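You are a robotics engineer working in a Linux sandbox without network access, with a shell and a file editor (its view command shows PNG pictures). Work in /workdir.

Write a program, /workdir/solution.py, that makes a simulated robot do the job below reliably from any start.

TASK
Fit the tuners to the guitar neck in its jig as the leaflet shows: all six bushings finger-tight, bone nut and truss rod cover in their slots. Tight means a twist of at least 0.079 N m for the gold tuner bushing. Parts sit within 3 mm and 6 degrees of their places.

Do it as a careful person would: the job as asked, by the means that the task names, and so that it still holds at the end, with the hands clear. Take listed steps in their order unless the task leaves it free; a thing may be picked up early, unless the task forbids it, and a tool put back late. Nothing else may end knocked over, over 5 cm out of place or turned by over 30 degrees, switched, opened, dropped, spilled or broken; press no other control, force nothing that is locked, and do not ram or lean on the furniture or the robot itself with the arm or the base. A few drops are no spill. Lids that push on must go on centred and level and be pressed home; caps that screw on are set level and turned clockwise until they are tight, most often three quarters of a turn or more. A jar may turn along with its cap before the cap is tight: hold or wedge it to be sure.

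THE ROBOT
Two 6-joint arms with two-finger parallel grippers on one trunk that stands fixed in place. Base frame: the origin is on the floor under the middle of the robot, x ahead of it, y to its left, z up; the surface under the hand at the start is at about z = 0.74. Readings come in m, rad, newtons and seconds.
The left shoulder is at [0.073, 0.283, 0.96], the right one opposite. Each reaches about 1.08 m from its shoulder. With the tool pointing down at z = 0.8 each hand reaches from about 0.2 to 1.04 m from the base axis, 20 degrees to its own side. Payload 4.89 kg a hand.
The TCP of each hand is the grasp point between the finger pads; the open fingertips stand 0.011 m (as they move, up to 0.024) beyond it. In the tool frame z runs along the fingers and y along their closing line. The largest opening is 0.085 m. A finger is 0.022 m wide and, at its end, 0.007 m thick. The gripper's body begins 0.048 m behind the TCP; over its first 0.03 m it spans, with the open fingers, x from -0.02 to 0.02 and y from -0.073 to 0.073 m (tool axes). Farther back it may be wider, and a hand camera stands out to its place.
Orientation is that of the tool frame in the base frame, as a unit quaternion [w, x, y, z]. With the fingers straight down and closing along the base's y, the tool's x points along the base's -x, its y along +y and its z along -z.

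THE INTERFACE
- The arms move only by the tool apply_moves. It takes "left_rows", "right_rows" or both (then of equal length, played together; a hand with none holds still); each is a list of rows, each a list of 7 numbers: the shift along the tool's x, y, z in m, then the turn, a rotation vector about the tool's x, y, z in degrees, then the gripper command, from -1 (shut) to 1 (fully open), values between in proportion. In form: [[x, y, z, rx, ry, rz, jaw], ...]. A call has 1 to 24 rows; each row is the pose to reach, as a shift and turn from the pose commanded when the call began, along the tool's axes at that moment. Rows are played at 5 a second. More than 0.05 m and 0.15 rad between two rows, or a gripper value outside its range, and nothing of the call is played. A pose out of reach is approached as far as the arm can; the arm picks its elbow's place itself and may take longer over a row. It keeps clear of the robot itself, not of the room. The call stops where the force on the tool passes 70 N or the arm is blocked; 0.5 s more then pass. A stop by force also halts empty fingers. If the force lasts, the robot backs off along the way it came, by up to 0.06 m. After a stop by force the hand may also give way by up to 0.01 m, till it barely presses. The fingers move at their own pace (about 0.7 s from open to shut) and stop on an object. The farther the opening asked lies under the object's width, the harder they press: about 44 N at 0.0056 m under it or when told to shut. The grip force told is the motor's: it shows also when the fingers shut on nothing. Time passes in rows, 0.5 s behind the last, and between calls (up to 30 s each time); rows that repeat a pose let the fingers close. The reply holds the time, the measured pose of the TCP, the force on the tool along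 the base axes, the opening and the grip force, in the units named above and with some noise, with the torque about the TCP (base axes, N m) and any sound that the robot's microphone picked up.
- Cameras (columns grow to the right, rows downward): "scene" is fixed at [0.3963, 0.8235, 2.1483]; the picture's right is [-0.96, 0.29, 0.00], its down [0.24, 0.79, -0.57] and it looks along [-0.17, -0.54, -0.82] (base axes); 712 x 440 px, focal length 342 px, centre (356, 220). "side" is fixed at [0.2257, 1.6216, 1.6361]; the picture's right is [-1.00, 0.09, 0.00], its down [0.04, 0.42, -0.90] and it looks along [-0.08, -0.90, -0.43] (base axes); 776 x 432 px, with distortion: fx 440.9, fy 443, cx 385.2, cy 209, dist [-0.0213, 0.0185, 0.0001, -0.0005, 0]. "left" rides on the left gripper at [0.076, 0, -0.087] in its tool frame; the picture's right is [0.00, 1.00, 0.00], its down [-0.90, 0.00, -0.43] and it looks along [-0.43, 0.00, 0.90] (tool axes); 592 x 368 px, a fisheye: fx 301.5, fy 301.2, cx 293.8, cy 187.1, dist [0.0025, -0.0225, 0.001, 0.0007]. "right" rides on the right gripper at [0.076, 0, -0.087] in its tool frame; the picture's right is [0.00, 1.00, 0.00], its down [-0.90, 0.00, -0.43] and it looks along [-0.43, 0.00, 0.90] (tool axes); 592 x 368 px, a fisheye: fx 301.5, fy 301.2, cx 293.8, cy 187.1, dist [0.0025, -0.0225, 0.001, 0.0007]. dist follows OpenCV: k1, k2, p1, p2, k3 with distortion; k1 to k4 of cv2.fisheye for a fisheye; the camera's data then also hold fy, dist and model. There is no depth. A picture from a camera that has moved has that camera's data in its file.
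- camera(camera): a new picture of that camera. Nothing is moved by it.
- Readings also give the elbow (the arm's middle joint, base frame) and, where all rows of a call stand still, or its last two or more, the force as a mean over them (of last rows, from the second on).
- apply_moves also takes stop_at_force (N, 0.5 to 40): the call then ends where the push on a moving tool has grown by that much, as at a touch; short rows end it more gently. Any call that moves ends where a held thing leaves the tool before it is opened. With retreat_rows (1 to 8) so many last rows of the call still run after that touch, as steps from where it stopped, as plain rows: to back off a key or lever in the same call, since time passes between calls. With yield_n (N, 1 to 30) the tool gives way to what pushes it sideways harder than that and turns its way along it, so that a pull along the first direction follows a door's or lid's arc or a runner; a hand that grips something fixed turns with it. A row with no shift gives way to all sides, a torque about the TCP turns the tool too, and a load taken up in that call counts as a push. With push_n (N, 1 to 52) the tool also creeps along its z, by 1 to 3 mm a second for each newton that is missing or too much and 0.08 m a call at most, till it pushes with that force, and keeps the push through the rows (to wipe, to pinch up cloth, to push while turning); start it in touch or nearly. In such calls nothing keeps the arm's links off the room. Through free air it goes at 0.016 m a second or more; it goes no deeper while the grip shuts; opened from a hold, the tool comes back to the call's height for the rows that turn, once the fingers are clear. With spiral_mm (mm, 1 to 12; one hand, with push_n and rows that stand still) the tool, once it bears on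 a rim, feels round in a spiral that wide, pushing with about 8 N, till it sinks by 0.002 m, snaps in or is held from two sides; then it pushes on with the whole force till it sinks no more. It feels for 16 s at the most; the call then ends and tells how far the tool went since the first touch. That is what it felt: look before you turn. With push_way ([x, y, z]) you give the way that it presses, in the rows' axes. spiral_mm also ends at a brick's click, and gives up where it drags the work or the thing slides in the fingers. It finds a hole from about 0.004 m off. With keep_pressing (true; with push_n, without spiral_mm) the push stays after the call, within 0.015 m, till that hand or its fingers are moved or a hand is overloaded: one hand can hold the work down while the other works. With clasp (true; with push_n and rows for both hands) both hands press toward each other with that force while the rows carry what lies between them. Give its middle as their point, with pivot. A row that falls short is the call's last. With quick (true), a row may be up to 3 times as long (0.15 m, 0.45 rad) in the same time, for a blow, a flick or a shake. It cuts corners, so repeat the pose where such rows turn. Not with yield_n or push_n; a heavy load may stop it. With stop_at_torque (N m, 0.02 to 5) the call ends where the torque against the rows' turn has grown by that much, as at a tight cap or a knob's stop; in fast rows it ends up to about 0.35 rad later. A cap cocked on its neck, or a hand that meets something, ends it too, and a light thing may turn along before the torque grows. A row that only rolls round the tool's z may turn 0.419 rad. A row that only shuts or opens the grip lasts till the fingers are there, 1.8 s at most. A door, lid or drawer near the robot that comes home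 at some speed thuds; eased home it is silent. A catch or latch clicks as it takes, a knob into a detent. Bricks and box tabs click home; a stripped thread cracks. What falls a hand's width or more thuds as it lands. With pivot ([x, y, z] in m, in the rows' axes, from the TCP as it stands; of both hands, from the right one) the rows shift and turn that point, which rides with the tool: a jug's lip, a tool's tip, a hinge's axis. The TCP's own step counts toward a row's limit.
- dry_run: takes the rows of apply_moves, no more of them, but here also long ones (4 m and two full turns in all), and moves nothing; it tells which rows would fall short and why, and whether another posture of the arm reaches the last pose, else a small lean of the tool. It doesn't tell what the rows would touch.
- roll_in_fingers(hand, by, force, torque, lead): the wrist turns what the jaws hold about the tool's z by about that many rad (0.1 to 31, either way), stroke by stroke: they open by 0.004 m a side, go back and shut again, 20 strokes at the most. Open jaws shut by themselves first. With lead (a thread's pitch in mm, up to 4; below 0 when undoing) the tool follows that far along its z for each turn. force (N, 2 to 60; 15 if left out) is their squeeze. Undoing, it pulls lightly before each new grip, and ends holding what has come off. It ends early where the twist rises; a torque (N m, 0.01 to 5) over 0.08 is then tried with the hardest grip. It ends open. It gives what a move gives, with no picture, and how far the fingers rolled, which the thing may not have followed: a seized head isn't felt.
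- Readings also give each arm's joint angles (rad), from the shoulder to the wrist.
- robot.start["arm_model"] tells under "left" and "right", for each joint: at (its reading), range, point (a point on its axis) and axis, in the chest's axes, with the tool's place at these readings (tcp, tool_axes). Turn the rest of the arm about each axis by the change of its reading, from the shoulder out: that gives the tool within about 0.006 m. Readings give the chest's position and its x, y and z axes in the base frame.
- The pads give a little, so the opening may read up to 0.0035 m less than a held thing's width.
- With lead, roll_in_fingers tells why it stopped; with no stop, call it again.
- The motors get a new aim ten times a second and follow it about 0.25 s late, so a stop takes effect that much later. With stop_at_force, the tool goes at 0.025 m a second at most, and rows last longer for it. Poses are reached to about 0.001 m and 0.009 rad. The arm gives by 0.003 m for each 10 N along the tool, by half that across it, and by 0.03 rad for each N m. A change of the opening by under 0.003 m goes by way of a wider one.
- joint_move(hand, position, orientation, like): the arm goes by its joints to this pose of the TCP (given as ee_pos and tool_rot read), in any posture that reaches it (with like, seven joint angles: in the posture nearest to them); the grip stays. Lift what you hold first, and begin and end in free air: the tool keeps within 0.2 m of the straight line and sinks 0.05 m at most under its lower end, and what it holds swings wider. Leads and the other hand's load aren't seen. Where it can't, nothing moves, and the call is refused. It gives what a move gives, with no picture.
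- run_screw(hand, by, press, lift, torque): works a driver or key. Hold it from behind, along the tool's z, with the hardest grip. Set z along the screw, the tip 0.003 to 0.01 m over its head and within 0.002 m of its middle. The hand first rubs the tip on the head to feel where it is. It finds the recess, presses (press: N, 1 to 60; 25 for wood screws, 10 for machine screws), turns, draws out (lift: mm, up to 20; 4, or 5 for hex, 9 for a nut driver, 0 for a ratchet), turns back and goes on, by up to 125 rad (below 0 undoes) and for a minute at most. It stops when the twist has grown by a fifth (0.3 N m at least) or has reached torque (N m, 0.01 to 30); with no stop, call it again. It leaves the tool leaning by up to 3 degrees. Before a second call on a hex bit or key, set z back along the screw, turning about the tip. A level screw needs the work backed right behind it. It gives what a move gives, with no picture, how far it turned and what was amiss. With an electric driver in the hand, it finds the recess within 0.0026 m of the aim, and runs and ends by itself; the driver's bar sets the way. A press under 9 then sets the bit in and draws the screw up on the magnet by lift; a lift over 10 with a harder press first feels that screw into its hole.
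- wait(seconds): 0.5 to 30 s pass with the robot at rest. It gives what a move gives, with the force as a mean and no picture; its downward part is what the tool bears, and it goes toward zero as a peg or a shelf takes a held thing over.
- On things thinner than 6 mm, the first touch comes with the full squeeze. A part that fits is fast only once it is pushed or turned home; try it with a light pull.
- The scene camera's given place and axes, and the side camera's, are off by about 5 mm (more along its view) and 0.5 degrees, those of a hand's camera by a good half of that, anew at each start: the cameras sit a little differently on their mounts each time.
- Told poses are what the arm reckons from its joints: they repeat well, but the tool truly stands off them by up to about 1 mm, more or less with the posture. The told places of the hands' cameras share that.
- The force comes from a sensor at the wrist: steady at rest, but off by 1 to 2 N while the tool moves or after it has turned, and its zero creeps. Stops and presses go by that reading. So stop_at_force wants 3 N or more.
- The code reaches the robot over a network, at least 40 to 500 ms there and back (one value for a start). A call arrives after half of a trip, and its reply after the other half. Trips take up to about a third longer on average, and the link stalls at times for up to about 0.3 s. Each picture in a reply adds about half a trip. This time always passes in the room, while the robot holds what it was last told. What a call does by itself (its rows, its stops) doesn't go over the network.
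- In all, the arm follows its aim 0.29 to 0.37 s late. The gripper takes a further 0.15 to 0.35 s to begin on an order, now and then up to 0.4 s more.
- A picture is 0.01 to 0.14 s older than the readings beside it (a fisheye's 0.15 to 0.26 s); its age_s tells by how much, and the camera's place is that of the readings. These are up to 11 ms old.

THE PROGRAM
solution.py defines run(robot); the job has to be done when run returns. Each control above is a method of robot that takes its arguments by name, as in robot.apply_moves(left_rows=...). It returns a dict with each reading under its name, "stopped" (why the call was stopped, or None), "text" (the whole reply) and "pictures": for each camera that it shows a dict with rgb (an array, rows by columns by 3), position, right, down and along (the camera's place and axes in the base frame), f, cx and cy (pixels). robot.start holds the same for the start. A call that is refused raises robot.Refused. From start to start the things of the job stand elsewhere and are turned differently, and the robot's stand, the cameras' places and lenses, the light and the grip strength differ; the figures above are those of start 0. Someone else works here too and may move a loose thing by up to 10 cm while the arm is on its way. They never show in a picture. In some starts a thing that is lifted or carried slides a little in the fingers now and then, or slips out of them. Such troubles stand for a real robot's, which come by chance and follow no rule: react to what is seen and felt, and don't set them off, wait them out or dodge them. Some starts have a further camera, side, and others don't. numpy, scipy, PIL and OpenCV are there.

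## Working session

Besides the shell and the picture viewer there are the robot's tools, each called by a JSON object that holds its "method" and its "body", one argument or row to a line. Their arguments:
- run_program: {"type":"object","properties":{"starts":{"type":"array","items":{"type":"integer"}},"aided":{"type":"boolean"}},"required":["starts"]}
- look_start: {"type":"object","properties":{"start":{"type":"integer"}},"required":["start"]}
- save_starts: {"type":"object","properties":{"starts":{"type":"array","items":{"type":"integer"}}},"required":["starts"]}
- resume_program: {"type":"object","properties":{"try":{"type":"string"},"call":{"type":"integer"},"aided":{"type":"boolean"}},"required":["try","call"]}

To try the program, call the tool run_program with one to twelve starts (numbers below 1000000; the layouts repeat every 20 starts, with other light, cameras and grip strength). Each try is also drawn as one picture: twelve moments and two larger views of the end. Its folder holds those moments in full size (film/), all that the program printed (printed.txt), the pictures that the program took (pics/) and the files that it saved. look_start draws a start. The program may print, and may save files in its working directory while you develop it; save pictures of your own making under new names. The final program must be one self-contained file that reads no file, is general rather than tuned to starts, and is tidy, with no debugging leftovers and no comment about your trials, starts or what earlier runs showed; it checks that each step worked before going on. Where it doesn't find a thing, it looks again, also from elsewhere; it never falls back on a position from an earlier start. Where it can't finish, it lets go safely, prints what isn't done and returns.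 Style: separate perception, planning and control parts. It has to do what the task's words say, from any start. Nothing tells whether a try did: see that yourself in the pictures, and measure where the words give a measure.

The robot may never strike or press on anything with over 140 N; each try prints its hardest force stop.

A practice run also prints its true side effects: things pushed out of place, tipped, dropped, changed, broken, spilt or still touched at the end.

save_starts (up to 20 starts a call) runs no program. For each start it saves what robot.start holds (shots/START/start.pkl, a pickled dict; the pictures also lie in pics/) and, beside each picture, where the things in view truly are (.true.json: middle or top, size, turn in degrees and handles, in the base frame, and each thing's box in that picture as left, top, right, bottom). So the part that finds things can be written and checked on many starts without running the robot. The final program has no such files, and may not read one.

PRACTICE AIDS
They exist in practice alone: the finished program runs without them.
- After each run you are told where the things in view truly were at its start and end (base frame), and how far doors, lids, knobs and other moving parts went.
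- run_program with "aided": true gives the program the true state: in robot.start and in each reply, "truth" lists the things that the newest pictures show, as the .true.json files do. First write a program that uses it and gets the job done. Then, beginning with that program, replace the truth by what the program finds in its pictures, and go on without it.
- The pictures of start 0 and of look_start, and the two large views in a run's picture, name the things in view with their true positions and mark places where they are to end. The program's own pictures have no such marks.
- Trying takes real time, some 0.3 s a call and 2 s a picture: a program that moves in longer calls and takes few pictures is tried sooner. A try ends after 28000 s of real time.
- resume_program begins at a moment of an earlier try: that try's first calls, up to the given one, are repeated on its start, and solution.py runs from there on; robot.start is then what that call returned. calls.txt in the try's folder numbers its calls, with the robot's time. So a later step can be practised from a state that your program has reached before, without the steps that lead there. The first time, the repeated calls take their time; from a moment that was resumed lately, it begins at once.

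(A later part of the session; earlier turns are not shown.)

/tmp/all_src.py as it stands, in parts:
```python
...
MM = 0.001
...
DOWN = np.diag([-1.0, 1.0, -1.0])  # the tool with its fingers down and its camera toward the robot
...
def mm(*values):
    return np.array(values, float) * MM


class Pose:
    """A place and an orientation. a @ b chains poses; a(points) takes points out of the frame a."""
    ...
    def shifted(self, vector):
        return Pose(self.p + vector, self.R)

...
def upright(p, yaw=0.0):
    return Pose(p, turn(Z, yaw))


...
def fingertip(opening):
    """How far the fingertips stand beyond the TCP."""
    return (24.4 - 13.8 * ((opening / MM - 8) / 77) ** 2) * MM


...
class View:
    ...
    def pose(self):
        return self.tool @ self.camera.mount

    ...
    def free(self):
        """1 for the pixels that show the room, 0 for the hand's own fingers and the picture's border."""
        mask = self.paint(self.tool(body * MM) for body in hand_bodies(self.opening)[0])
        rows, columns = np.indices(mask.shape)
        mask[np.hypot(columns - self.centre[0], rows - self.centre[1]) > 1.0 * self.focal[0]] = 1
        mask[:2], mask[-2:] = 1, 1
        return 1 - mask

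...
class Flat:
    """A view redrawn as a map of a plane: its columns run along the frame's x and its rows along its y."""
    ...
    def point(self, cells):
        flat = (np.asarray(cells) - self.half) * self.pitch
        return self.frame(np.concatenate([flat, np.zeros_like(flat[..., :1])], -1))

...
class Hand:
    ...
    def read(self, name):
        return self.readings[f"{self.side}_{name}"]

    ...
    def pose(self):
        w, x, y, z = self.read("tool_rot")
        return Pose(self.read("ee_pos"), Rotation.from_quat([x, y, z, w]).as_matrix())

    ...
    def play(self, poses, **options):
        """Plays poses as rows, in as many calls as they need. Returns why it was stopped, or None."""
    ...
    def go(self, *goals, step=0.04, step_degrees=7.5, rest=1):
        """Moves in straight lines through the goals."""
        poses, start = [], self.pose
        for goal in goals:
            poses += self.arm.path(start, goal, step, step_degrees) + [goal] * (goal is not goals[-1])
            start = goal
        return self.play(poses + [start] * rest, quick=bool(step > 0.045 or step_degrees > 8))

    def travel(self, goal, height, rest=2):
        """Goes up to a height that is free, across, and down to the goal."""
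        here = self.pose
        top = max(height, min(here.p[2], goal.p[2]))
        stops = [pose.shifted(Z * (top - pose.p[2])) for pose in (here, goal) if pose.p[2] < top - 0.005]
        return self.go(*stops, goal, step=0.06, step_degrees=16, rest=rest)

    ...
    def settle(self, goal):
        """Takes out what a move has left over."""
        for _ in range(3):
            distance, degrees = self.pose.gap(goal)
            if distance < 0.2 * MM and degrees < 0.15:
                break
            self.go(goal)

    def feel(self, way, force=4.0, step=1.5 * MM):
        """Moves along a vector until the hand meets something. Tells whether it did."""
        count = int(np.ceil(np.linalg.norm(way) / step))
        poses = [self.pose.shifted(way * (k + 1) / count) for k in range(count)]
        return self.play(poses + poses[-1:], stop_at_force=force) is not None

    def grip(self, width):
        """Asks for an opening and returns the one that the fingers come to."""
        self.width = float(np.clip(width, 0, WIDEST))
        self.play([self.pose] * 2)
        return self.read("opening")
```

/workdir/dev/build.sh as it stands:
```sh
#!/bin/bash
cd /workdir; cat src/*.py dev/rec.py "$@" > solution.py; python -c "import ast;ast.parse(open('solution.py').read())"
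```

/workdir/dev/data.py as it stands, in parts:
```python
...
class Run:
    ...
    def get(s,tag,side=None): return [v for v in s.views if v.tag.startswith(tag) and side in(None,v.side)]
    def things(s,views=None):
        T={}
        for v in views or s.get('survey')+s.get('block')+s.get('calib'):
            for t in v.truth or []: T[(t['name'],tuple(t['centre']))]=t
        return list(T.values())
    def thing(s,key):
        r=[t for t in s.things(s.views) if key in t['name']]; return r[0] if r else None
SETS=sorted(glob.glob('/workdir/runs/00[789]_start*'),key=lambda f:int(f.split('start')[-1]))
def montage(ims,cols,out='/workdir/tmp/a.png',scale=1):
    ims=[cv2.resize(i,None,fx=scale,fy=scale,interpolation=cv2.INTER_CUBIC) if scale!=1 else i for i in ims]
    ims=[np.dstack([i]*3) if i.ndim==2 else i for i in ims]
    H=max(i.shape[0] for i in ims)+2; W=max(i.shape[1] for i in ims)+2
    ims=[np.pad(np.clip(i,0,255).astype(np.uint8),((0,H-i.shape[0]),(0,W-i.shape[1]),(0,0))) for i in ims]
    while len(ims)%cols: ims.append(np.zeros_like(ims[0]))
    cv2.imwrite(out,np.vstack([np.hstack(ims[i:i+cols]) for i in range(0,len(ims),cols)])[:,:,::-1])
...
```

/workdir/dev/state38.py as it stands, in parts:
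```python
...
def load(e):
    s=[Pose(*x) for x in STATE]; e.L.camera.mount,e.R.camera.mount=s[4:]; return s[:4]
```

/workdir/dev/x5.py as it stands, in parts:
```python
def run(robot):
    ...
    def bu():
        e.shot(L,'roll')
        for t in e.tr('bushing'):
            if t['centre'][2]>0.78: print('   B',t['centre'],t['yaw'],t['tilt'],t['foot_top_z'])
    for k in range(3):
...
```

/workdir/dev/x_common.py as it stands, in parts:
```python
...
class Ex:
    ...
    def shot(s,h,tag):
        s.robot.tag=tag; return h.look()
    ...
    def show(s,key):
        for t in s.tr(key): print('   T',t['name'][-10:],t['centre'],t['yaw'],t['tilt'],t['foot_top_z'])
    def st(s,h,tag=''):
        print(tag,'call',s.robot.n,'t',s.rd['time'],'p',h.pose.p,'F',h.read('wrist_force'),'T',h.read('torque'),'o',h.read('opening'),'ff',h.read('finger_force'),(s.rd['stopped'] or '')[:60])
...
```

{"method": "resume_program", "body": {
  "try": "016_start38",
  "call": 225,
  "aided": true
}}

```text
start 38: the program ran to its end; ended at 664 s after 141 calls; force stops 0; side effects: none; picture: runs/018_start38/film.png
truly, at the start (base frame, m): maple guitar neck middle [0.49, -0.256, 0.776], turned -90.0 degrees; tuner middle [0.784, 0.298, 0.76], turned -85.0 degrees; tuner middle [0.562, 0.3, 0.76], turned 82.0 degrees; tuner middle [0.697, 0.256, 0.77], turned -105.0 degrees; tuner middle [0.806, 0.224, 0.76], turned -154.0 degrees; tuner middle [0.507, 0.206, 0.77], turned -121.0 degrees; tuner middle [0.755, 0.094, 0.76], turned 81.0 degrees; slotted bone nut middle [0.464, 0.223, 0.758], turned 0.0 degrees; cream truss rod cover middle [0.468, 0.118, 0.755], turned -141.0 degrees; gold tuner bushing middle [0.518, 0.105, 0.745], turned -96.0 degrees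; gold tuner bushing middle [0.817, 0.145, 0.745], turned 50.0 degrees; gold tuner bushing middle [0.651, 0.301, 0.745], turned 130.0 degrees; gold tuner bushing middle [0.419, 0.003, 0.745], turned -2.0 degrees; gold tuner bushing middle [0.558, 0.088, 0.745], turned -23.0 degrees; gold tuner bushing middle [0.525, 0.34, 0.745], turned -19.0 degrees; red tuner board middle [0.6, 0.187, 0.749], turned -90.0 degrees
truly, at the end (base frame, m): maple guitar neck middle [0.65, -0.256, 0.794], turned -90.0 degrees; tuner middle [0.684, -0.045, 0.789], turned 86.0 degrees; tuner middle [0.616, -0.044, 0.789], turned -89.0 degrees; tuner middle [0.684, -0.006, 0.789], turned 90.0 degrees; tuner middle [0.616, -0.006, 0.789], turned -91.0 degrees; tuner middle [0.684, 0.032, 0.789], turned 90.0 degrees; tuner middle [0.616, 0.032, 0.789], turned -90.0 degrees; slotted bone nut middle [0.466, 0.223, 0.758], turned -1.0 degrees; cream truss rod cover middle [0.468, 0.118, 0.755], turned -142.0 degrees; gold tuner bushing middle [0.518, 0.105, 0.745], turned -97.0 degrees; gold tuner bushing middle [0.817, 0.145, 0.745], turned 50.0 degrees; gold tuner bushing middle [0.671, -0.044, 0.798], turned 63.0 degrees; gold tuner bushing middle [0.419, 0.003, 0.745], turned -2.0 degrees; gold tuner bushing middle [0.558, 0.088, 0.745], turned -23.0 degrees; gold tuner bushing middle [0.525, 0.34, 0.745], turned -19.0 degrees; tuner jig middle [0.65, -0.262, 0.768], turned -90.0 degrees
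zero -0.041
time: 544.8
left_ee_pos: [0.6717, -0.0432, 0.8219]
left_tool_rot: [-0.001, 0.44, 0.898, 0.004]
left_wrist_force: [-2.8, -3.1, 1.2]
left_mean force: [-2.56, -3.17, 1.18]
left_torque: [0.48, -0.44, -0.04]
left_opening: 0.0122
left_finger_force: 36.3
left_joint angles: [0.475, 0.82, 0.0, 1.243, 2.061, 1.578, -0.436]
left_elbow: [0.333, 0.272, 1.25]
right_ee_pos: [0.4185, -0.5489, 0.9996]
right_tool_rot: [0.001, 0.001, 1.0, 0.0]
right_wrist_force: [-2.2, 5.6, -3.2]
right_mean force: [-2.35, 5.54, -2.97]
right_torque: [-0.64, -0.3, 0.03]
right_opening: 0.0749
right_finger_force: 0.0
right_joint angles: [-0.705, -0.272, 0.0, 2.175, 1.904, 1.569, -0.703]
right_elbow: [-0.0231, -0.3399, 1.3692]
left joints allow a turn about the tool's z of: [2.618, -3.491]
chest position: [0.0, 0.0001, 0.96]
chest axes: [[1.0, 0.0, 0.0], [0.0, 1.0, 0.0], [0.0, 0.0, 1.0]]
0 37.8 0.0 0.009 [(0.798, 98.0)] []
1 34.2 0.12 0.041  []
2 30.3 0.13 0.059 [(0.798, 91.0)] []
3 26.2 0.16 0.069  []
4 22.3 0.16 0.071 [(0.798, 84.0)] []
5 18.4 0.2 0.083  []
6 14.5 0.21 0.096 [(0.798, 77.0)] []
7 10.5 0.25 0.116  []
8 6.5 0.33 0.119 [(0.798, 70.0)] []
9 2.4 0.28 0.109  []
10 -1.5 0.27 0.133 [(0.798, 66.0)] []
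11 -5.6 0.23 0.103  []
12 -13.6 0.22 0.101 [(0.798, 65.0)] []
13 -21.8 0.1 0.076  []
14 -30.0 0.08 0.053 [(0.798, 65.0)] []
15 -38.2 -0.01 -0.001  []
16 -46.2 -0.06 -0.067 [(0.798, 65.0)] []
17 -54.0 0.05 -0.009  []
18 -61.8 0.22 0.106 [(0.798, 64.0)] []
19 -69.7 0.21 0.081  []
20 -77.9 0.14 0.071 [(0.798, 63.0)] []
21 -85.6 0.11 0.046  []
[(0.798, 63.0)] -0.078
```

```bash
cd /workdir && cat > dev/x7.py <<'E'
def run(robot):
    import time
    e=Ex(robot); L,R=e.L,e.R; nR,bR,nL,bL=load(e); n=upright([0.6502,-0.0057,0.796],90.06)
    t0=time.time()
    L.width=0.021; L.go(L.pose.shifted(Z*0.05),step=0.02)
    def snd(): return [l for l in e.rd['text'].split('\n') if any(w in l for w in('sound','click','heard','thud'))]
    def press(p,tag):
        L.grip(0); g=Pose(p+Z*0.03,L.pose.R); L.go(g,step=0.02); L.feel(-Z*0.012,4,1*MM); e.st(L,'touch')
        for F in (8,15,25):
            L.play([L.pose]*6,push_n=F); e.st(L,'push%d'%F); print(snd())
        L.go(L.pose.shifted(Z*0.05),step=0.02,rest=2); e.shot(L,tag); e.show(tag)
    P=upright([0.466,0.223,0.754],-1); G=Pose(mm(0,0,4)+Z*fingertip(0.043),DOWN)
    L.width=0.056; L.travel((P@G).shifted(Z*0.05),0.87); e.shot(L,'pre'); L.go(P@G,step=0.02); L.settle(P@G); L.grip(0); e.st(L,'grip')
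    L.go(L.pose.shifted(Z*0.06),step=0.025); e.shot(L,'held'); e.show('nut')
    goal=n@upright(mm(-101,0,4),180)@G
    L.travel(goal.shifted(Z*0.04),0.87); L.go(goal.shifted(Z*0.012),step=0.02); L.settle(goal.shifted(Z*0.012)); e.shot(L,'over'); e.show('nut'); print('goal',goal.p)
    L.feel(-Z*0.016,4,1*MM); e.st(L,'in'); print(snd()); e.shot(L,'in'); e.show('nut')
    L.grip(0.054); L.go(L.pose.shifted(Z*0.03),step=0.02,rest=2); e.shot(L,'nut'); e.show('nut')
    press(n(mm(-101,0,13)),'nut')
    P=upright([0.468,0.118,0.75],-142+180); G=Pose(mm(0,0,5)+Z*fingertip(0.024),DOWN)
    L.width=0.036; L.travel((P@G).shifted(Z*0.05),0.87); e.shot(L,'pre'); L.go(P@G,step=0.02); L.settle(P@G); L.grip(0); e.st(L,'grip')
    L.go(L.pose.shifted(Z*0.06),step=0.025); e.shot(L,'held'); e.show('cover')
    goal=n@upright(mm(-69,0,-6),0)@G
    L.travel(goal.shifted(Z*0.04),0.87); L.go(goal.shifted(Z*0.012),step=0.02); L.settle(goal.shifted(Z*0.012)); e.shot(L,'over'); e.show('cover'); print('goal',goal.p)
    L.feel(-Z*0.016,4,1*MM); e.st(L,'in'); print(snd()); e.shot(L,'in'); e.show('cover')
    L.grip(0.034); L.go(L.pose.shifted(Z*0.03),step=0.02,rest=2); e.shot(L,'cover'); e.show('cover')
    press(n(mm(-69,0,4)),'cover')
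    print('real',time.time()-t0)
E
dev/build.sh dev/x_common.py dev/state38.py dev/x7.py
```

```text
(no output)
```

{"method": "resume_program", "body": {
  "try": "016_start38",
  "call": 225,
  "aided": true
}}

```text
start 38: the program ran to its end; ended at 615 s after 58 calls; force stops 0; side effects: none; picture: runs/019_start38/film.png
truly, at the start (base frame, m): maple guitar neck middle [0.49, -0.256, 0.776], turned -90.0 degrees; tuner middle [0.784, 0.298, 0.76], turned -85.0 degrees; tuner middle [0.562, 0.3, 0.76], turned 82.0 degrees; tuner middle [0.697, 0.256, 0.77], turned -105.0 degrees; tuner middle [0.806, 0.224, 0.76], turned -154.0 degrees; tuner middle [0.507, 0.206, 0.77], turned -121.0 degrees; tuner middle [0.755, 0.094, 0.76], turned 81.0 degrees; slotted bone nut middle [0.464, 0.223, 0.758], turned 0.0 degrees; cream truss rod cover middle [0.468, 0.118, 0.755], turned -141.0 degrees; gold tuner bushing middle [0.518, 0.105, 0.745], turned -96.0 degrees; gold tuner bushing middle [0.817, 0.145, 0.745], turned 50.0 degrees; gold tuner bushing middle [0.651, 0.301, 0.745], turned 130.0 degrees; gold tuner bushing middle [0.419, 0.003, 0.745], turned -2.0 degrees; gold tuner bushing middle [0.558, 0.088, 0.745], turned -23.0 degrees; gold tuner bushing middle [0.525, 0.34, 0.745], turned -19.0 degrees; red tuner board middle [0.6, 0.187, 0.749], turned -90.0 degrees
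truly, at the end (base frame, m): maple guitar neck middle [0.65, -0.256, 0.794], turned -90.0 degrees; tuner middle [0.684, -0.045, 0.789], turned 86.0 degrees; tuner middle [0.616, -0.044, 0.789], turned -89.0 degrees; tuner middle [0.684, -0.006, 0.789], turned 90.0 degrees; tuner middle [0.616, -0.006, 0.789], turned -91.0 degrees; tuner middle [0.684, 0.032, 0.789], turned 90.0 degrees; tuner middle [0.616, 0.032, 0.789], turned -90.0 degrees; slotted bone nut middle [0.65, -0.105, 0.805], turned -90.0 degrees; cream truss rod cover middle [0.65, -0.075, 0.795], turned -88.0 degrees; gold tuner bushing middle [0.519, 0.101, 0.745], turned -118.0 degrees; gold tuner bushing middle [0.671, -0.044, 0.798], turned 98.0 degrees; gold tuner bushing middle [0.419, 0.003, 0.745], turned -2.0 degrees; gold tuner bushing middle [0.558, 0.088, 0.745], turned -23.0 degrees; tuner jig middle [0.65, -0.262, 0.768], turned -90.0 degrees; neck board middle [0.49, -0.262, 0.752], turned -90.0 degrees; red tuner board middle [0.606, 0.18, 0.749], turned -91.0 degrees
grip call 8 t 547.3 p [0.4657 0.2236 0.779 ] F [0.1, -0.2, 1.3] T [0.04, 0.03, 0.0] o 0.0429 ff 36.2 
   T d bone nut [0.467, 0.223, 0.818] -1.0 0 [0.814, 0.823]
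   T d bone nut [0.65, -0.108, 0.817] -90.0 0 [0.813, 0.822]
goal [ 0.6503 -0.1067  0.8255]
in call 17 t 559.2 p [ 0.6502 -0.1066  0.8319] F [-1.0, 0.4, 1.3] T [-0.05, -0.13, 0.01] o 0.0429 ff 36.8 stopped in row 9 (left hand): the force on the tool changed 
[]
   T d bone nut [0.649, -0.108, 0.812] -90.0 0 [0.807, 0.816]
   T d bone nut [0.65, -0.105, 0.805] -90.0 37 [0.8, 0.811]
touch call 24 t 568.4 p [ 0.6506 -0.1069  0.8339] F [0.1, 0.4, 0.4] T [-0.01, 0.08, 0.0] o 0.0 ff 29.7 stopped in row 9 (left hand): the force on the tool changed 
push8 call 25 t 570.4 p [ 0.6509 -0.1069  0.8337] F [-0.8, 2.0, 7.8] T [-0.03, 0.17, -0.01] o 0.0 ff 27.0 
[]
push15 call 26 t 572.3 p [ 0.651  -0.107   0.8335] F [-2.4, 2.8, 14.9] T [0.11, 0.22, 0.02] o 0.0 ff 27.1 
[]
push25 call 27 t 574.3 p [ 0.6511 -0.1072  0.8334] F [-2.5, 4.3, 24.1] T [0.15, 0.24, 0.0] o 0.0 ff 26.9 
[]
   T d bone nut [0.65, -0.105, 0.805] -90.0 40 [0.8, 0.811]
grip call 36 t 586.2 p [0.4686 0.1184 0.7818] F [3.4, 8.8, 21.5] T [-0.43, 1.32, 0.08] o 0.0237 ff 36.9 
   T  rod cover [0.466, 0.117, 0.807] -150.0 1 [0.801, 0.812]
   T  rod cover [0.649, -0.076, 0.804] -99.0 1 [0.799, 0.809]
goal [ 0.6503 -0.0747  0.8188]
in call 45 t 597.8 p [ 0.6505 -0.0742  0.8275] F [0.5, -0.3, 1.1] T [0.06, 0.07, 0.02] o 0.0237 ff 36.4 stopped in row 7 (left hand): the force on the tool changed 
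[]
   T  rod cover [0.65, -0.076, 0.801] -99.0 1 [0.795, 0.806]
   T  rod cover [0.65, -0.075, 0.795] -88.0 0 [0.79, 0.8]
touch call 52 t 607.0 p [ 0.6501 -0.075   0.8238] F [0.3, -0.4, 1.0] T [0.09, 0.07, 0.04] o 0.0 ff 26.9 stopped in row 10 (left hand): the force on the tool changed
push8 call 53 t 609.0 p [ 0.6502 -0.075   0.8237] F [-1.9, 1.0, 7.7] T [0.09, 0.08, 0.03] o 0.0 ff 27.1 
[]
push15 call 54 t 610.9 p [ 0.6502 -0.0751  0.8236] F [-3.6, 2.1, 15.2] T [0.17, 0.17, 0.01] o 0.0 ff 26.8 
[]
push25 call 55 t 612.9 p [ 0.6503 -0.0751  0.8235] F [-5.8, 4.1, 25.2] T [0.17, 0.25, 0.0] o 0.0 ff 26.8 
[]
   T  rod cover [0.65, -0.075, 0.795] -88.0 0 [0.79, 0.8]
real 153.1831796169281
```

```bash
cd /workdir && cat > /tmp/v.py <<'E'
exec(open('/workdir/dev/data.py').read())
ims=[]
for f in (SETS[18],SETS[5]):
    r=Run(f); t=r.thing('red tuner'); print(t,r.thing('neck board'),r.thing('jig'))
    fr=upright([*t['centre'][:2],0.75],t['yaw']+90)
    acc=0;w=0
    for v in r.get('top'):
        fl=Flat(v,fr,(0.35,0.17),0.25*MM); rows,cols=np.indices(fl.free.shape); P=fl.point(np.dstack([cols,rows]))
        d=np.linalg.norm(P[...,:2]-v.pose.p[:2],axis=-1); ww=fl.free*np.exp(-d/0.008)+1e-30
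        acc=acc+fl.rgb*ww[...,None]; w=w+ww
    im=np.ascontiguousarray((255*(np.clip(acc/w[...,None],0,255)/255)**0.7).astype(np.uint8))
    for x in range(-160,161,20): c=int(fl.half[0]+x*4); cv2.line(im,(c,0),(c,8),(0,255,255)); cv2.putText(im,str(x),(c-10,20),0,0.4,(0,255,255))
    for y in range(-80,81,20): c=int(fl.half[1]+y*4); cv2.line(im,(0,c),(8,c),(0,255,255)); cv2.putText(im,str(y),(10,c+4),0,0.4,(0,255,255))
    ims.append(im)
montage(ims,1)
T=[]
for f in SETS:
    r=Run(f); j=r.thing('jig'); l=r.thing('leaflet'); b=r.thing('neck board'); n=r.thing('maple')
    print(r.start,j['centre'][:2],j['yaw'],'board',np.round(np.subtract(b['centre'],j['centre'])[:2],3),b['yaw'],'neck',np.round(np.subtract(n['centre'],b['centre'])[:2],3),n['yaw'],'leaf',l and (np.round(np.subtract(l['centre'],j['centre'])[:2],3),l['yaw']),[(t['name'][-3:],t['tilt'],t['foot_top_z'][0]) for t in r.things() if t['tilt']>0])
E
python /tmp/v.py | cut -c1-260
```

```text
{'name': 'red tuner board', 'centre': [0.6, 0.187, 0.749], 'size': [0.146, 0.32, 0.018], 'yaw': -90.0, 'tilt': 0, 'foot_top_z': [0.74, 0.758]} {'name': 'neck board', 'centre': [0.49, -0.262, 0.752], 'size': [0.67, 0.09, 0.024], 'yaw': -90.0, 'tilt': 0, 'foot_t
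{'name': 'red tuner board', 'centre': [0.65, 0.137, 0.749], 'size': [0.146, 0.32, 0.018], 'yaw': -90.0, 'tilt': 0, 'foot_top_z': [0.74, 0.758]} {'name': 'neck board', 'centre': [0.562, -0.336, 0.752], 'size': [0.67, 0.09, 0.024], 'yaw': -92.0, 'tilt': 0, 'foot
20 [0.8, -0.262] -90.0 board [-0.176  0.007] -92.0 neck [0.    0.006] -92.0 leaf (array([0.342, 0.194]), -99.0) [('ing', 102, 0.739)]
21 [0.7, -0.212] -90.0 board [-0.182 -0.004] -90.0 neck [0.001 0.006] -90.0 leaf (array([0.353, 0.123]), -105.0) [('ner', 90, 0.74), ('ner', 86, 0.74), ('ner', 1, 0.75), ('ing', 180, 0.74)]
22 [0.65, -0.312] -90.0 board [-0.157 -0.081] -91.0 neck [0.    0.006] -91.0 leaf (array([0.292, 0.099]), -89.0) [('ner', 23, 0.734), ('ner', 6, 0.749), ('ing', 94, 0.737)]
23 [0.8, -0.212] -90.0 board [-0.139  0.002] -92.0 neck [0.001 0.006] -92.0 leaf None [('ner', 8, 0.74)]
24 [0.7, -0.162] -90.0 board [-0.137 -0.082] -89.0 neck [0.    0.006] -89.0 leaf (array([0.255, 0.13 ]), -95.0) [('ing', 47, 0.736)]
25 [0.7, -0.312] -90.0 board [-0.138 -0.024] -92.0 neck [0.    0.006] -92.0 leaf (array([0.339, 0.12 ]), -97.0) [('ner', 22, 0.734)]
26 [0.7, -0.162] -90.0 board [-0.138 -0.058] -90.0 neck [0.001 0.006] -90.0 leaf (array([0.306, 0.174]), -86.0) [('ner', 90, 0.74)]
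27 [0.8, -0.212] -90.0 board [-0.15  -0.059] -88.0 neck [0.    0.006] -88.0 leaf (array([0.335, 0.104]), -110.0) [('ner', 4, 0.75)]
28 [0.75, -0.362] -90.0 board [-0.182 -0.092] -90.0 neck [0.    0.006] -90.0 leaf (array([0.377, 0.032]), -93.0) [('ner', 8, 0.74)]
29 [0.65, -0.312] -90.0 board [-0.133 -0.039] -91.0 neck [0.    0.006] -91.0 leaf (array([0.368, 0.054]), -86.0) [('ner', 90, 0.74), ('ver', 13, 0.737), ('ing', 90, 0.737)]
30 [0.65, -0.262] -90.0 board [-0.146 -0.077] -92.0 neck [0.    0.006] -92.0 leaf (array([0.357, 0.232]), -76.0) [('ner', 1, 0.75), ('ner', 21, 0.734), ('ing', 180, 0.74)]
31 [0.7, -0.212] -90.0 board [-0.175 -0.007] -90.0 neck [0.    0.006] -90.0 leaf (array([0.332, 0.047]), -94.0) [('ner', 1, 0.75), ('ner', 90, 0.74), ('ing', 180, 0.74)]
32 [0.8, -0.312] -90.0 board [-0.147 -0.01 ] -92.0 neck [0.001 0.006] -92.0 leaf (array([0.338, 0.041]), -80.0) [('ner', 7, 0.74), ('ner', 22, 0.735), ('ver', 6, 0.748)]
33 [0.6, -0.212] -90.0 board [-0.147 -0.013] -90.0 neck [0.    0.006] -90.0 leaf (array([0.349, 0.016]), -81.0) []
34 [0.8, -0.312] -90.0 board [-0.148 -0.02 ] -89.0 neck [0.001 0.006] -89.0 leaf (array([0.303, 0.069]), -70.0) []
35 [0.75, -0.262] -90.0 board [-0.154 -0.111] -93.0 neck [0.001 0.006] -93.0 leaf (array([0.361, 0.216]), -83.0) []
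36 [0.7, -0.262] -90.0 board [-0.165 -0.007] -91.0 neck [0.    0.006] -91.0 leaf (array([0.312, 0.186]), -87.0) [('ner', 90, 0.74), ('ner', 90, 0.74)]
37 [0.65, -0.312] -90.0 board [-0.156 -0.092] -95.0 neck [0.001 0.006] -95.0 leaf (array([0.349, 0.21 ]), -82.0) [('ing', 180, 0.74)]
38 [0.65, -0.262] -90.0 board [-0.16  0.  ] -90.0 neck [0.    0.006] -90.0 leaf (array([0.328, 0.085]), -98.0) []
39 [0.7, -0.212] -90.0 board [-0.146  0.01 ] -89.0 neck [0.001 0.006] -89.0 leaf (array([0.244, 0.047]), -102.0) [('ner', 90, 0.74), ('ing', 100, 0.736), ('ing', 102, 0.739)]
```

View /workdir/tmp/a.png

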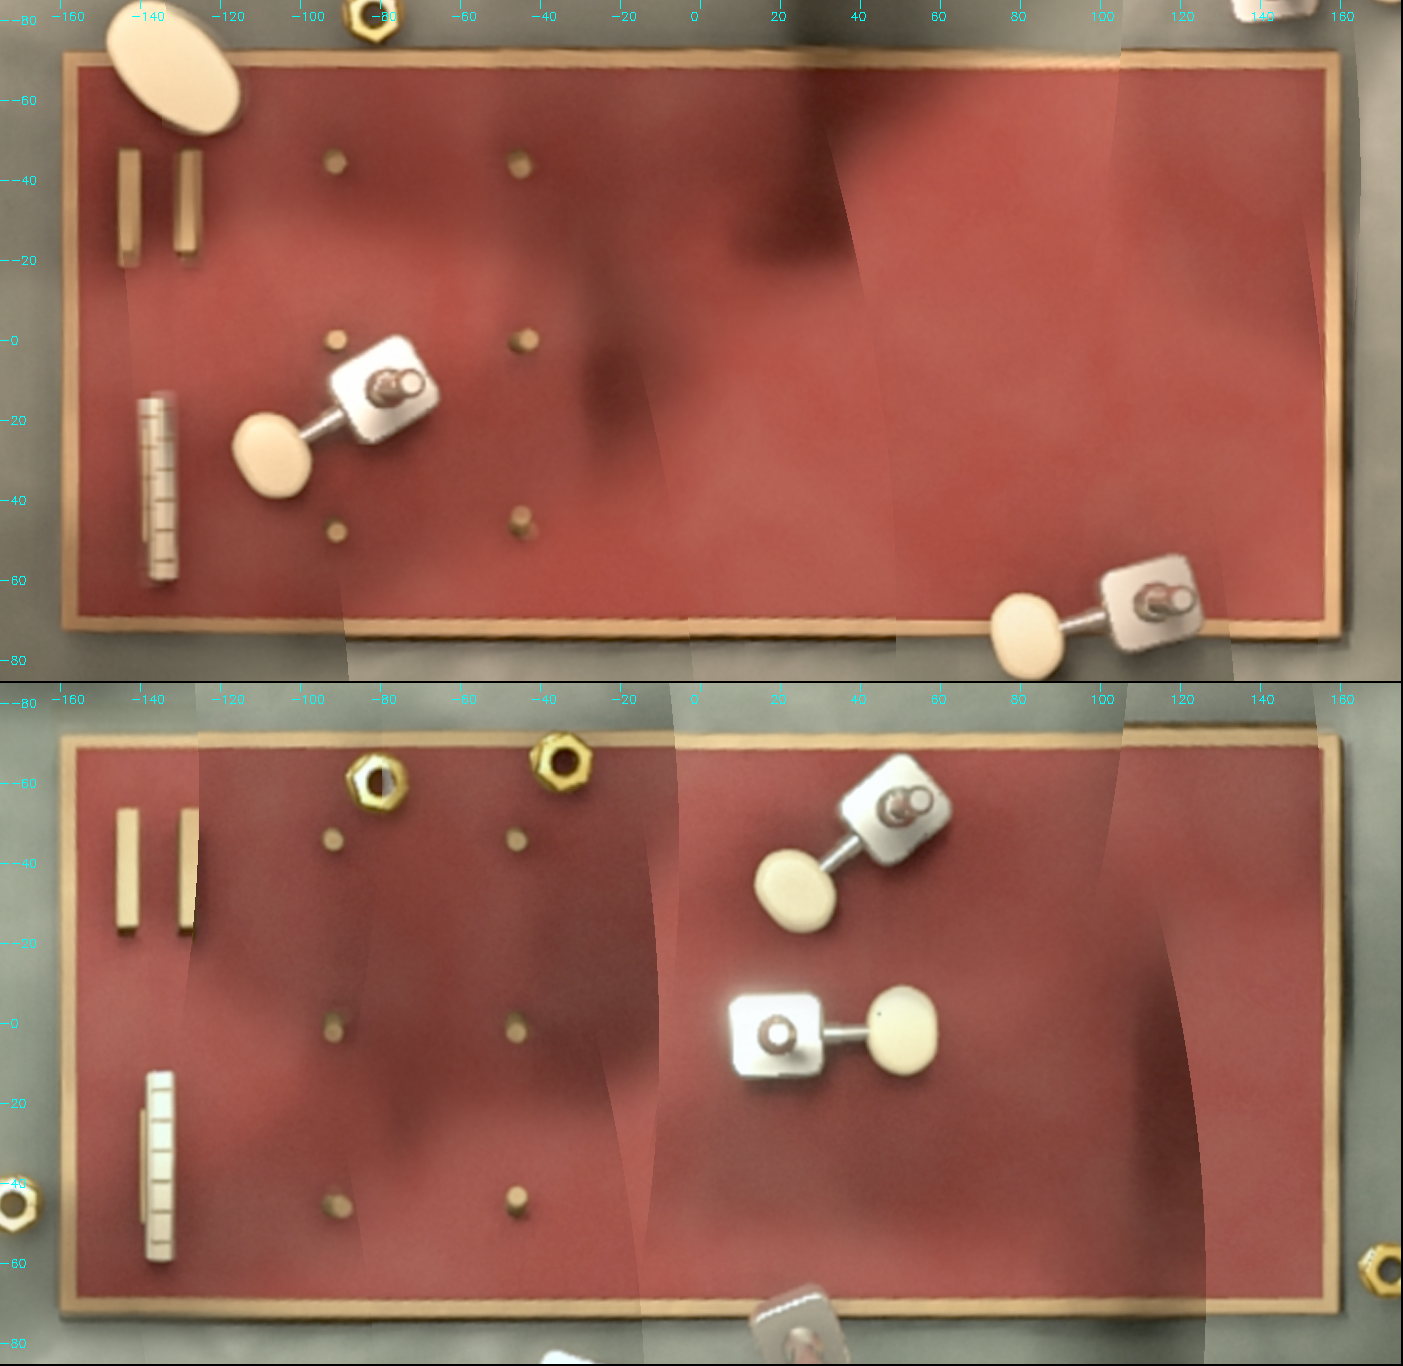

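```bash
cd /workdir && (python /tmp/t2.py bushing 0 1 > /tmp/o1.txt; cp tmp/a.png tmp/b.png) ; cat /tmp/o1.txt | cut -c1-200
```

```text
20 t0 0 y0 [-0.333  0.253 -0.508] [0.62 0.68] [197. 198. 197. 138. 138. 133.  76.  98.]
20 t0 2 y-2 [-0.025 -0.118 -0.799] [0.67 0.71] [218. 221. 194. 139. 138. 148.  81. 146.]
20 t102 59 y14 [ 1.316 -0.477 -1.705] [0.43 0.49] [108. 111.  91.  66. 106.  91.  36. 107.]
22 t0 7 y2 [ 0.436 -0.604  0.055] [0.56 0.53] [135. 137. 136. 117. 123. 129.  67.  77.]
22 t94 16 y29 [ 0.012 -0.476  1.284] [0.35 0.48] [67. 94. 75. 81. 83. 79. 69. 72.]
22 t0 3 y7 [ 0.528 -1.083 -0.241] [0.65 0.64] [177. 185. 180. 137. 132. 134.  81. 113.]
23 t0 1 y-6 [ 0.426 -0.139  0.67 ] [0.67 0.64] [200. 187. 196. 152. 152. 154. 129. 138.]
24 t47 41 y7 [-0.698 -0.065 -0.769] [0.59 0.5 ] [142.  99. 117.  91. 112. 138.  86.  96.]
26 t0 6 y1 [ 0.619  0.505 -1.24 ] [0.62 0.65] [176. 143. 173.  95. 111. 114.  66. 146.]
27 t0 6 y1 [ 0.712  0.465 -1.724] [0.6  0.66] [175. 172. 174. 124. 126. 130.  79.  81.]
29 t0 6 y2 [-0.274 -0.358 -0.115] [0.56 0.65] [166. 165. 166. 107. 139. 130.  74. 105.]
29 t90 52 y-0 [ 0.577 -0.62  -2.047] [0.46 0.48] [ 95. 100. 106. 109. 109.  95. 110. 109.]
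31 t180 174 y-23 [-0.419 -0.484  0.664] [0.58 0.59] [121. 130. 118. 170. 164. 166. 121. 134.]
32 t0 7 y-0 [ 1.34   0.6   -1.345] [0.59 0.66] [174. 175. 171. 149. 149. 153.  76.  76.]
32 t0 6 y-1 [ 1.385  0.149 -1.372] [0.52 0.66] [162. 130. 158. 159. 130. 100.  90. 114.]
33 t0 4 y6 [ 0.778 -0.219 -1.875] [0.58 0.61] [161. 161. 162. 131. 136. 134.  88.  69.]
33 t0 8 y1 [ 1.164 -0.776  0.317] [0.56 0.59] [144. 145. 144.  91.  98.  99.  79.  74.]
34 t0 2 y-10 [-0.699 -0.523  0.145] [0.6  0.63] [178. 158. 173. 138. 137. 147. 104. 103.]
35 t0 6 y-1 [ 0.931 -0.471 -0.91 ] [0.56 0.68] [160. 173. 170. 153. 148. 137. 101. 160.]
36 t0 3 y7 [0.353 0.072 0.614] [0.68 0.71] [213. 214. 206. 169. 163. 153. 105. 133.]
37 t180 173 y8 [ 0.428 -0.381 -0.044] [0.5  0.58] [124. 119. 112. 136. 142. 127. 122. 112.]
39 t102 55 y29 [ 0.748  0.621 -0.103] [0.39 0.4 ] [80. 70. 82. 67. 55. 80. 70. 76.]
39 t100 7 y13 [ 0.205 -0.961 -0.971] [0.37 0.4 ] [78. 72. 67. 71. 70. 73. 66. 68.]
119 bad 21.0 time 0.2555365342052043
[  0.093  -0.077   0.049   0.59    1.366   0.648   0.673 196.593 145.536   0.   ]
[ 0.42   0.458  0.729  1.707  1.174  0.039  0.039 14.08  12.271  0.   ]
[ -0.624  -1.006  -1.633  -3.611  -3.48    0.549   0.557 159.806 109.484   0.   ]
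[  1.075   0.994   1.842   4.405   4.965   0.74    0.744 234.552 185.421   0.   ]
```

View /workdir/tmp/b.png

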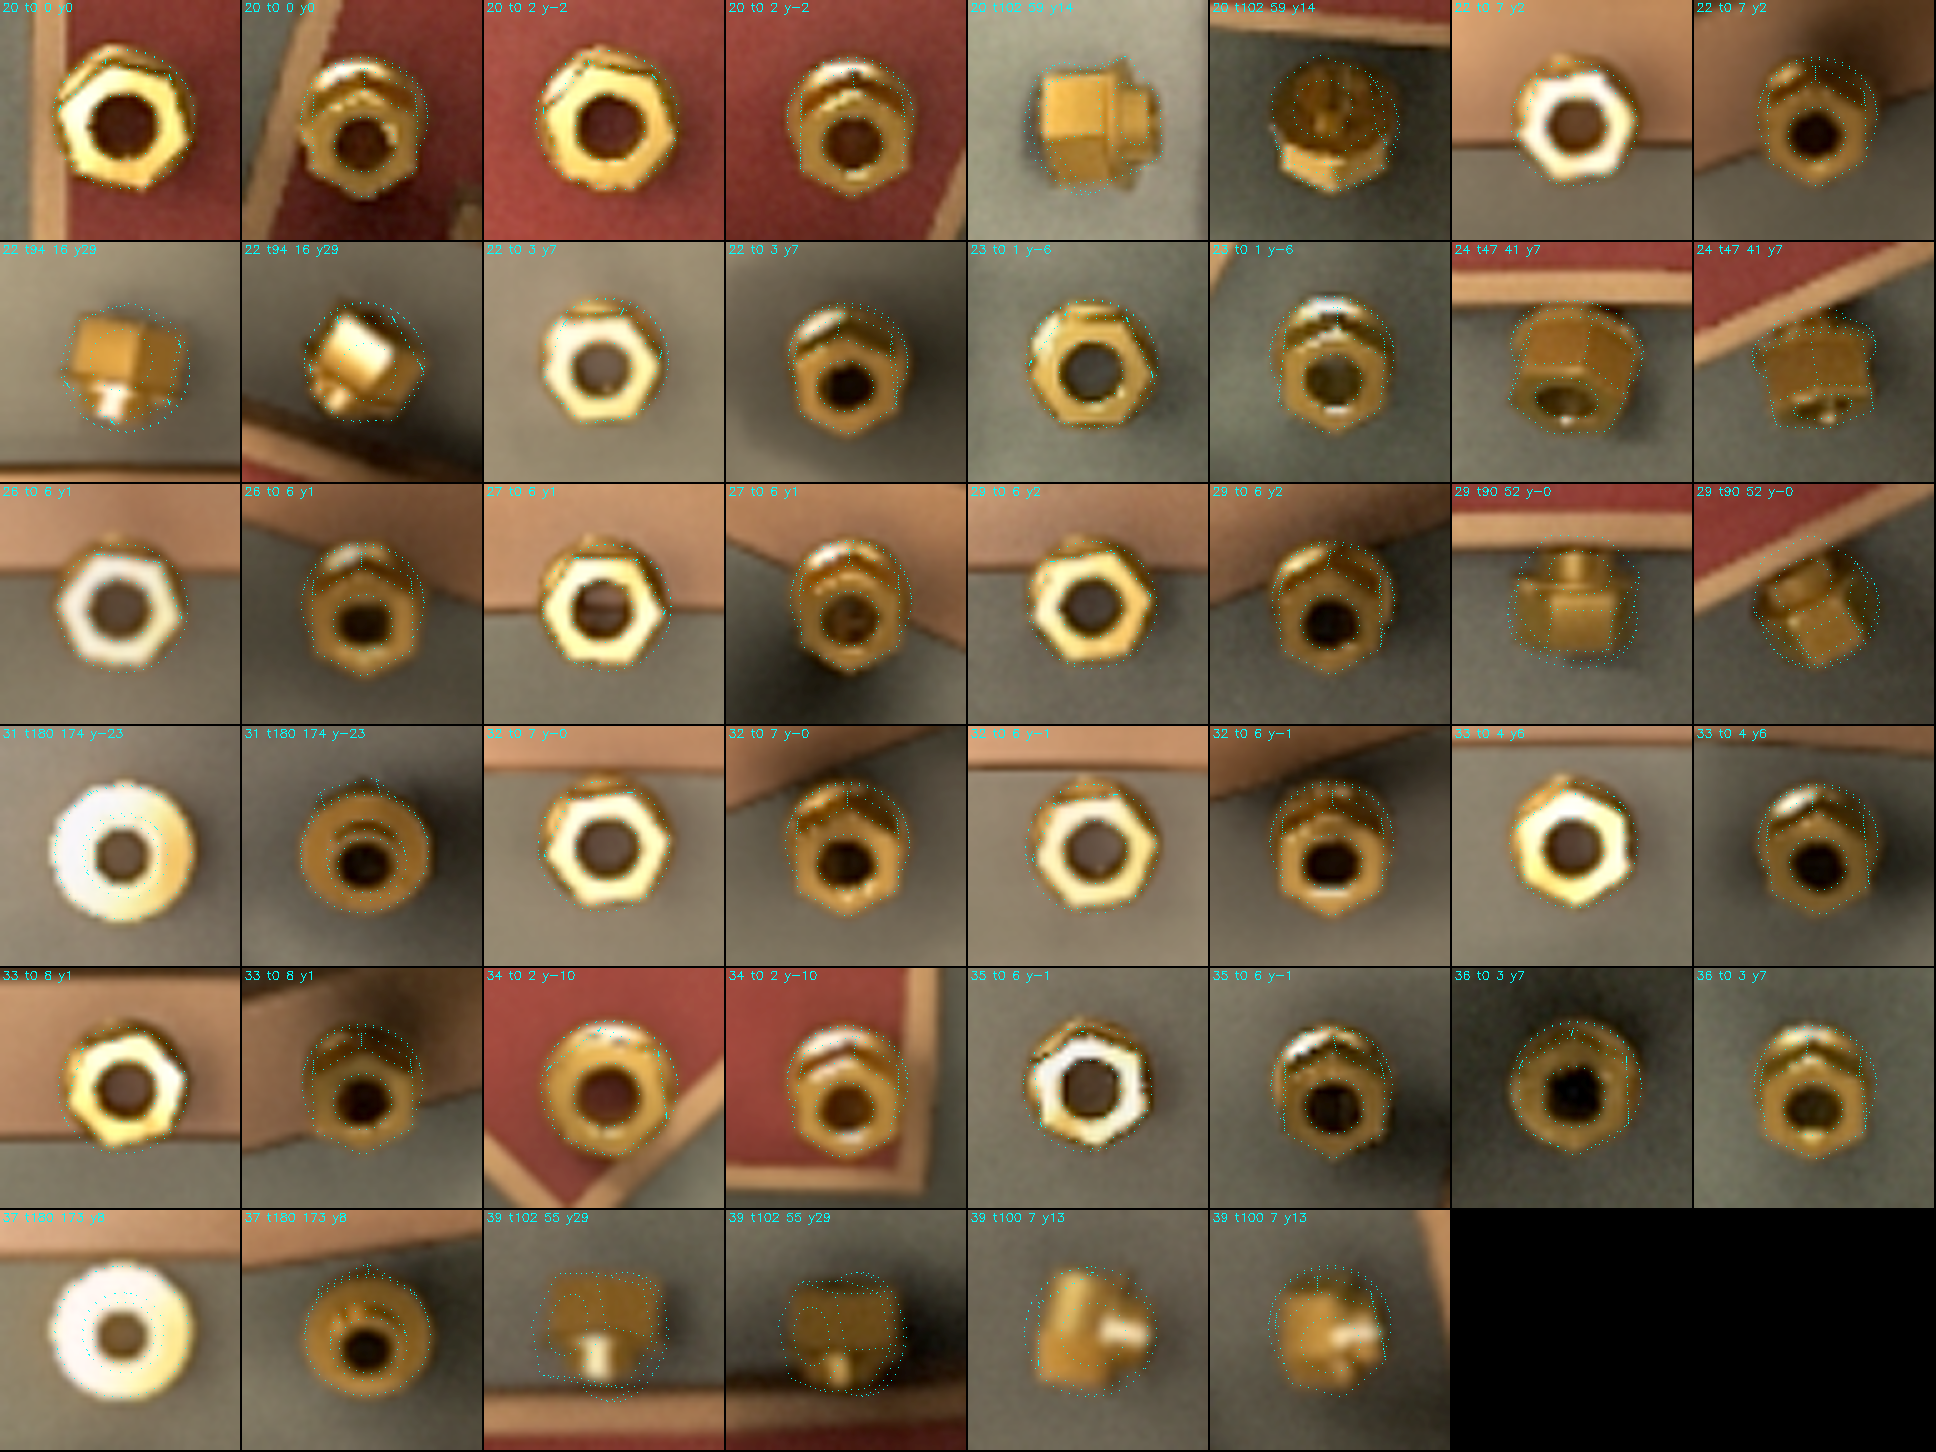

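```bash
cd /workdir && for k in nut cover tuner; do python /tmp/t2.py $k 0 1 | cut -c1-160; cp tmp/a.png tmp/$k.png; done; python - <<'E'
import cv2,numpy as np
ims=[cv2.imread(f'/workdir/tmp/{k}.png') for k in('nut','cover','tuner')]
cv2.imwrite('/workdir/tmp/a.png',np.vstack([i[:730] for i in ims]))
E
```

```text
20 t0 5 y0 [-0.185  0.052 -0.773] [0.77 0.81] [286. 285. 227. 133. 154. 159.  95.  34.]
21 t0 5 y-0 [-0.086 -0.177  0.824] [0.76 0.69] [248. 248. 165. 203. 132.  48.  43.  49.]
22 t0 6 y-0 [ 0.311 -0.675  0.151] [0.87 0.7 ] [268. 177. 265. 177. 131. 130.  24.  33.]
23 t0 6 y0 [ 0.356 -0.197 -1.213] [0.73 0.68] [238. 229. 127. 151.  54.  75.  15.  39.]
24 t0 6 y0 [ 0.035 -0.107 -1.499] [0.85 0.74] [281. 165. 254. 171. 224. 146.  30.  23.]
28 t0 79 y1 [ 0.386  0.134 -1.357] [0.63 0.64] [193. 202. 193. 171.  48.  87. 143.  22.]
34 t0 6 y-0 [-0.058 -0.107 -1.984] [0.81 0.67] [248. 147. 248. 146. 144.  58.  21.  26.]
38 t0 6 y0 [ 0.743  0.38  -0.762] [0.86 0.71] [273. 179. 274. 158.  57. 147. 115.  13.]
20 bad 6.0 time 0.4322498798370361
[ -0.187   0.048  -0.641   0.037   4.072   0.727   0.68  239.127 172.466   0.   ]
[ 0.426  0.298  0.671  0.327  0.687  0.068  0.061 25.751 21.213  0.   ]
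[ -1.202  -0.374  -1.682  -0.574   2.791   0.6     0.532 195.2   138.827   0.   ]
[  0.383   0.676   0.824   0.704   4.82    0.86    0.808 285.885 210.647   0.   ]
20 t0 175 y23 [-0.484  0.014  4.629] [0.57 0.54] [248. 226. 242. 240. 234. 246. 239. 226.]
21 t0 174 y-11 [ 1.378 -0.264  4.456] [0.55 0.55] [229. 224. 221. 226. 227.  39. 223. 218.]
22 t0 173 y-12 [ 0.219 -0.935  4.713] [0.56 0.55] [229. 236. 228. 228. 220. 227. 222. 126.]
23 t0 170 y15 [ 0.553 -0.938  4.903] [0.56 0.54] [231. 236. 223. 231. 215. 238. 217. 232.]
24 t0 173 y13 [ 0.289 -0.875  4.57 ] [0.56 0.56] [236. 246. 221. 237. 236. 221. 240. 231.]
25 t0 18 y3 [-0.21  -0.639  1.079] [0.9  0.88] [232. 233. 245. 231. 241. 229. 242. 235.]
26 t0 178 y-42 [0.118 0.153 5.192] [0.57 0.53] [238. 240. 218. 237. 235. 235. 238. 241.]
27 t0 175 y34 [ 0.193 -0.27   3.515] [0.59 0.55] [245. 241. 215. 238. 240. 243. 215. 237.]
28 t0 172 y14 [ 0.447 -1.035  5.975] [0.56 0.54] [232. 232. 203. 234. 202. 230. 232. 234.]
29 t13 168 y20 [-1.182  0.168  4.235] [0.58 0.6 ] [238. 256. 244. 248. 246. 250. 244. 234.]
30 t0 21 y3 [ 0.665 -0.316  0.865] [0.88 0.88] [205. 217. 218. 216. 203. 201. 216.  19.]
31 t0 178 y-67 [ 0.293 -0.067  5.216] [0.6  0.53] [260. 252. 233. 252. 252. 253. 251. 259.]
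32 t6 14 y3 [-0.287  0.529  2.061] [0.91 0.8 ] [227. 229. 217. 231. 230. 217. 226. 226.]
33 t0 175 y-42 [ 0.533 -0.141  5.029] [0.57 0.52] [238. 220. 234. 234. 218. 235. 234. 229.]
34 t0 172 y36 [-0.005  0.724  4.835] [0.56 0.53] [233. 205. 227. 227. 226. 233. 205. 226.]
35 t0 18 y-2 [-0.424 -0.281  1.825] [0.92 0.87] [229. 206. 230. 227. 230. 229. 200.  52.]
36 t0 17 y3 [-0.27  -0.34   2.355] [0.93 0.84] [225. 228. 195. 171.  50. 224. 213.  80.]
38 t0 177 y-85 [0.643 0.433 4.304] [0.58 0.55] [248. 251. 243. 245. 247. 249. 244.  85.]
39 t0 176 y12 [ 0.289 -0.389  5.319] [0.58 0.52] [234. 240. 207. 234. 228. 208. 235. 233.]
20 bad 19.0 time 0.45184214115142823
[ -0.366   0.072   1.844  -0.091   0.448   0.93    0.917 255.799 249.241   0.   ]
[0. 0. 0. 0. 0. 0. 0. 0. 0. 0.]
[ -0.366   0.072   1.844  -0.091   0.448   0.93    0.917 255.799 249.241   0.   ]
[ -0.366   0.072   1.844  -0.091   0.448   0.93    0.917 255.799 249.241   0.   ]
20 t0 3 y-0 [-0.086 -0.429  0.307] [0.58 0.58] [379. 258. 295. 316. 186.  96. 326. 363.]
20 t0 2 y-1 [-0.211 -0.294  0.275] [0.55 0.57] [350. 288. 266. 206. 184. 123. 138. 115.]
21 t1 3 y-0 [ 0.76  -0.88   2.519] [0.62 0.63] [417. 300. 344. 308. 215. 131. 154. 125.]
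23 t8 16 y-2 [-0.515 -0.225  0.615] [0.55 0.53] [340. 305. 310. 265. 142. 143. 108.  86.]
26 t0 2 y-1 [-0.528 -0.163  2.443] [0.58 0.65] [417. 293. 348. 225. 346. 141.  32.  83.]
117 bad 3.0 time 0.5565216215247781
[ -0.165   0.009   0.519  -0.068   1.454   0.566   0.605 368.91    4.563   0.   ]
[ 0.579  0.589  0.639  0.725  1.347  0.05   0.054 51.376 22.754  0.   ]
[ -1.732  -1.741  -1.324  -2.314  -4.959   0.412   0.411 204.761   0.      0.   ]
[  1.411   1.523   2.301   4.272   4.509   0.662   0.71  471.264 216.483   0.   ]
```

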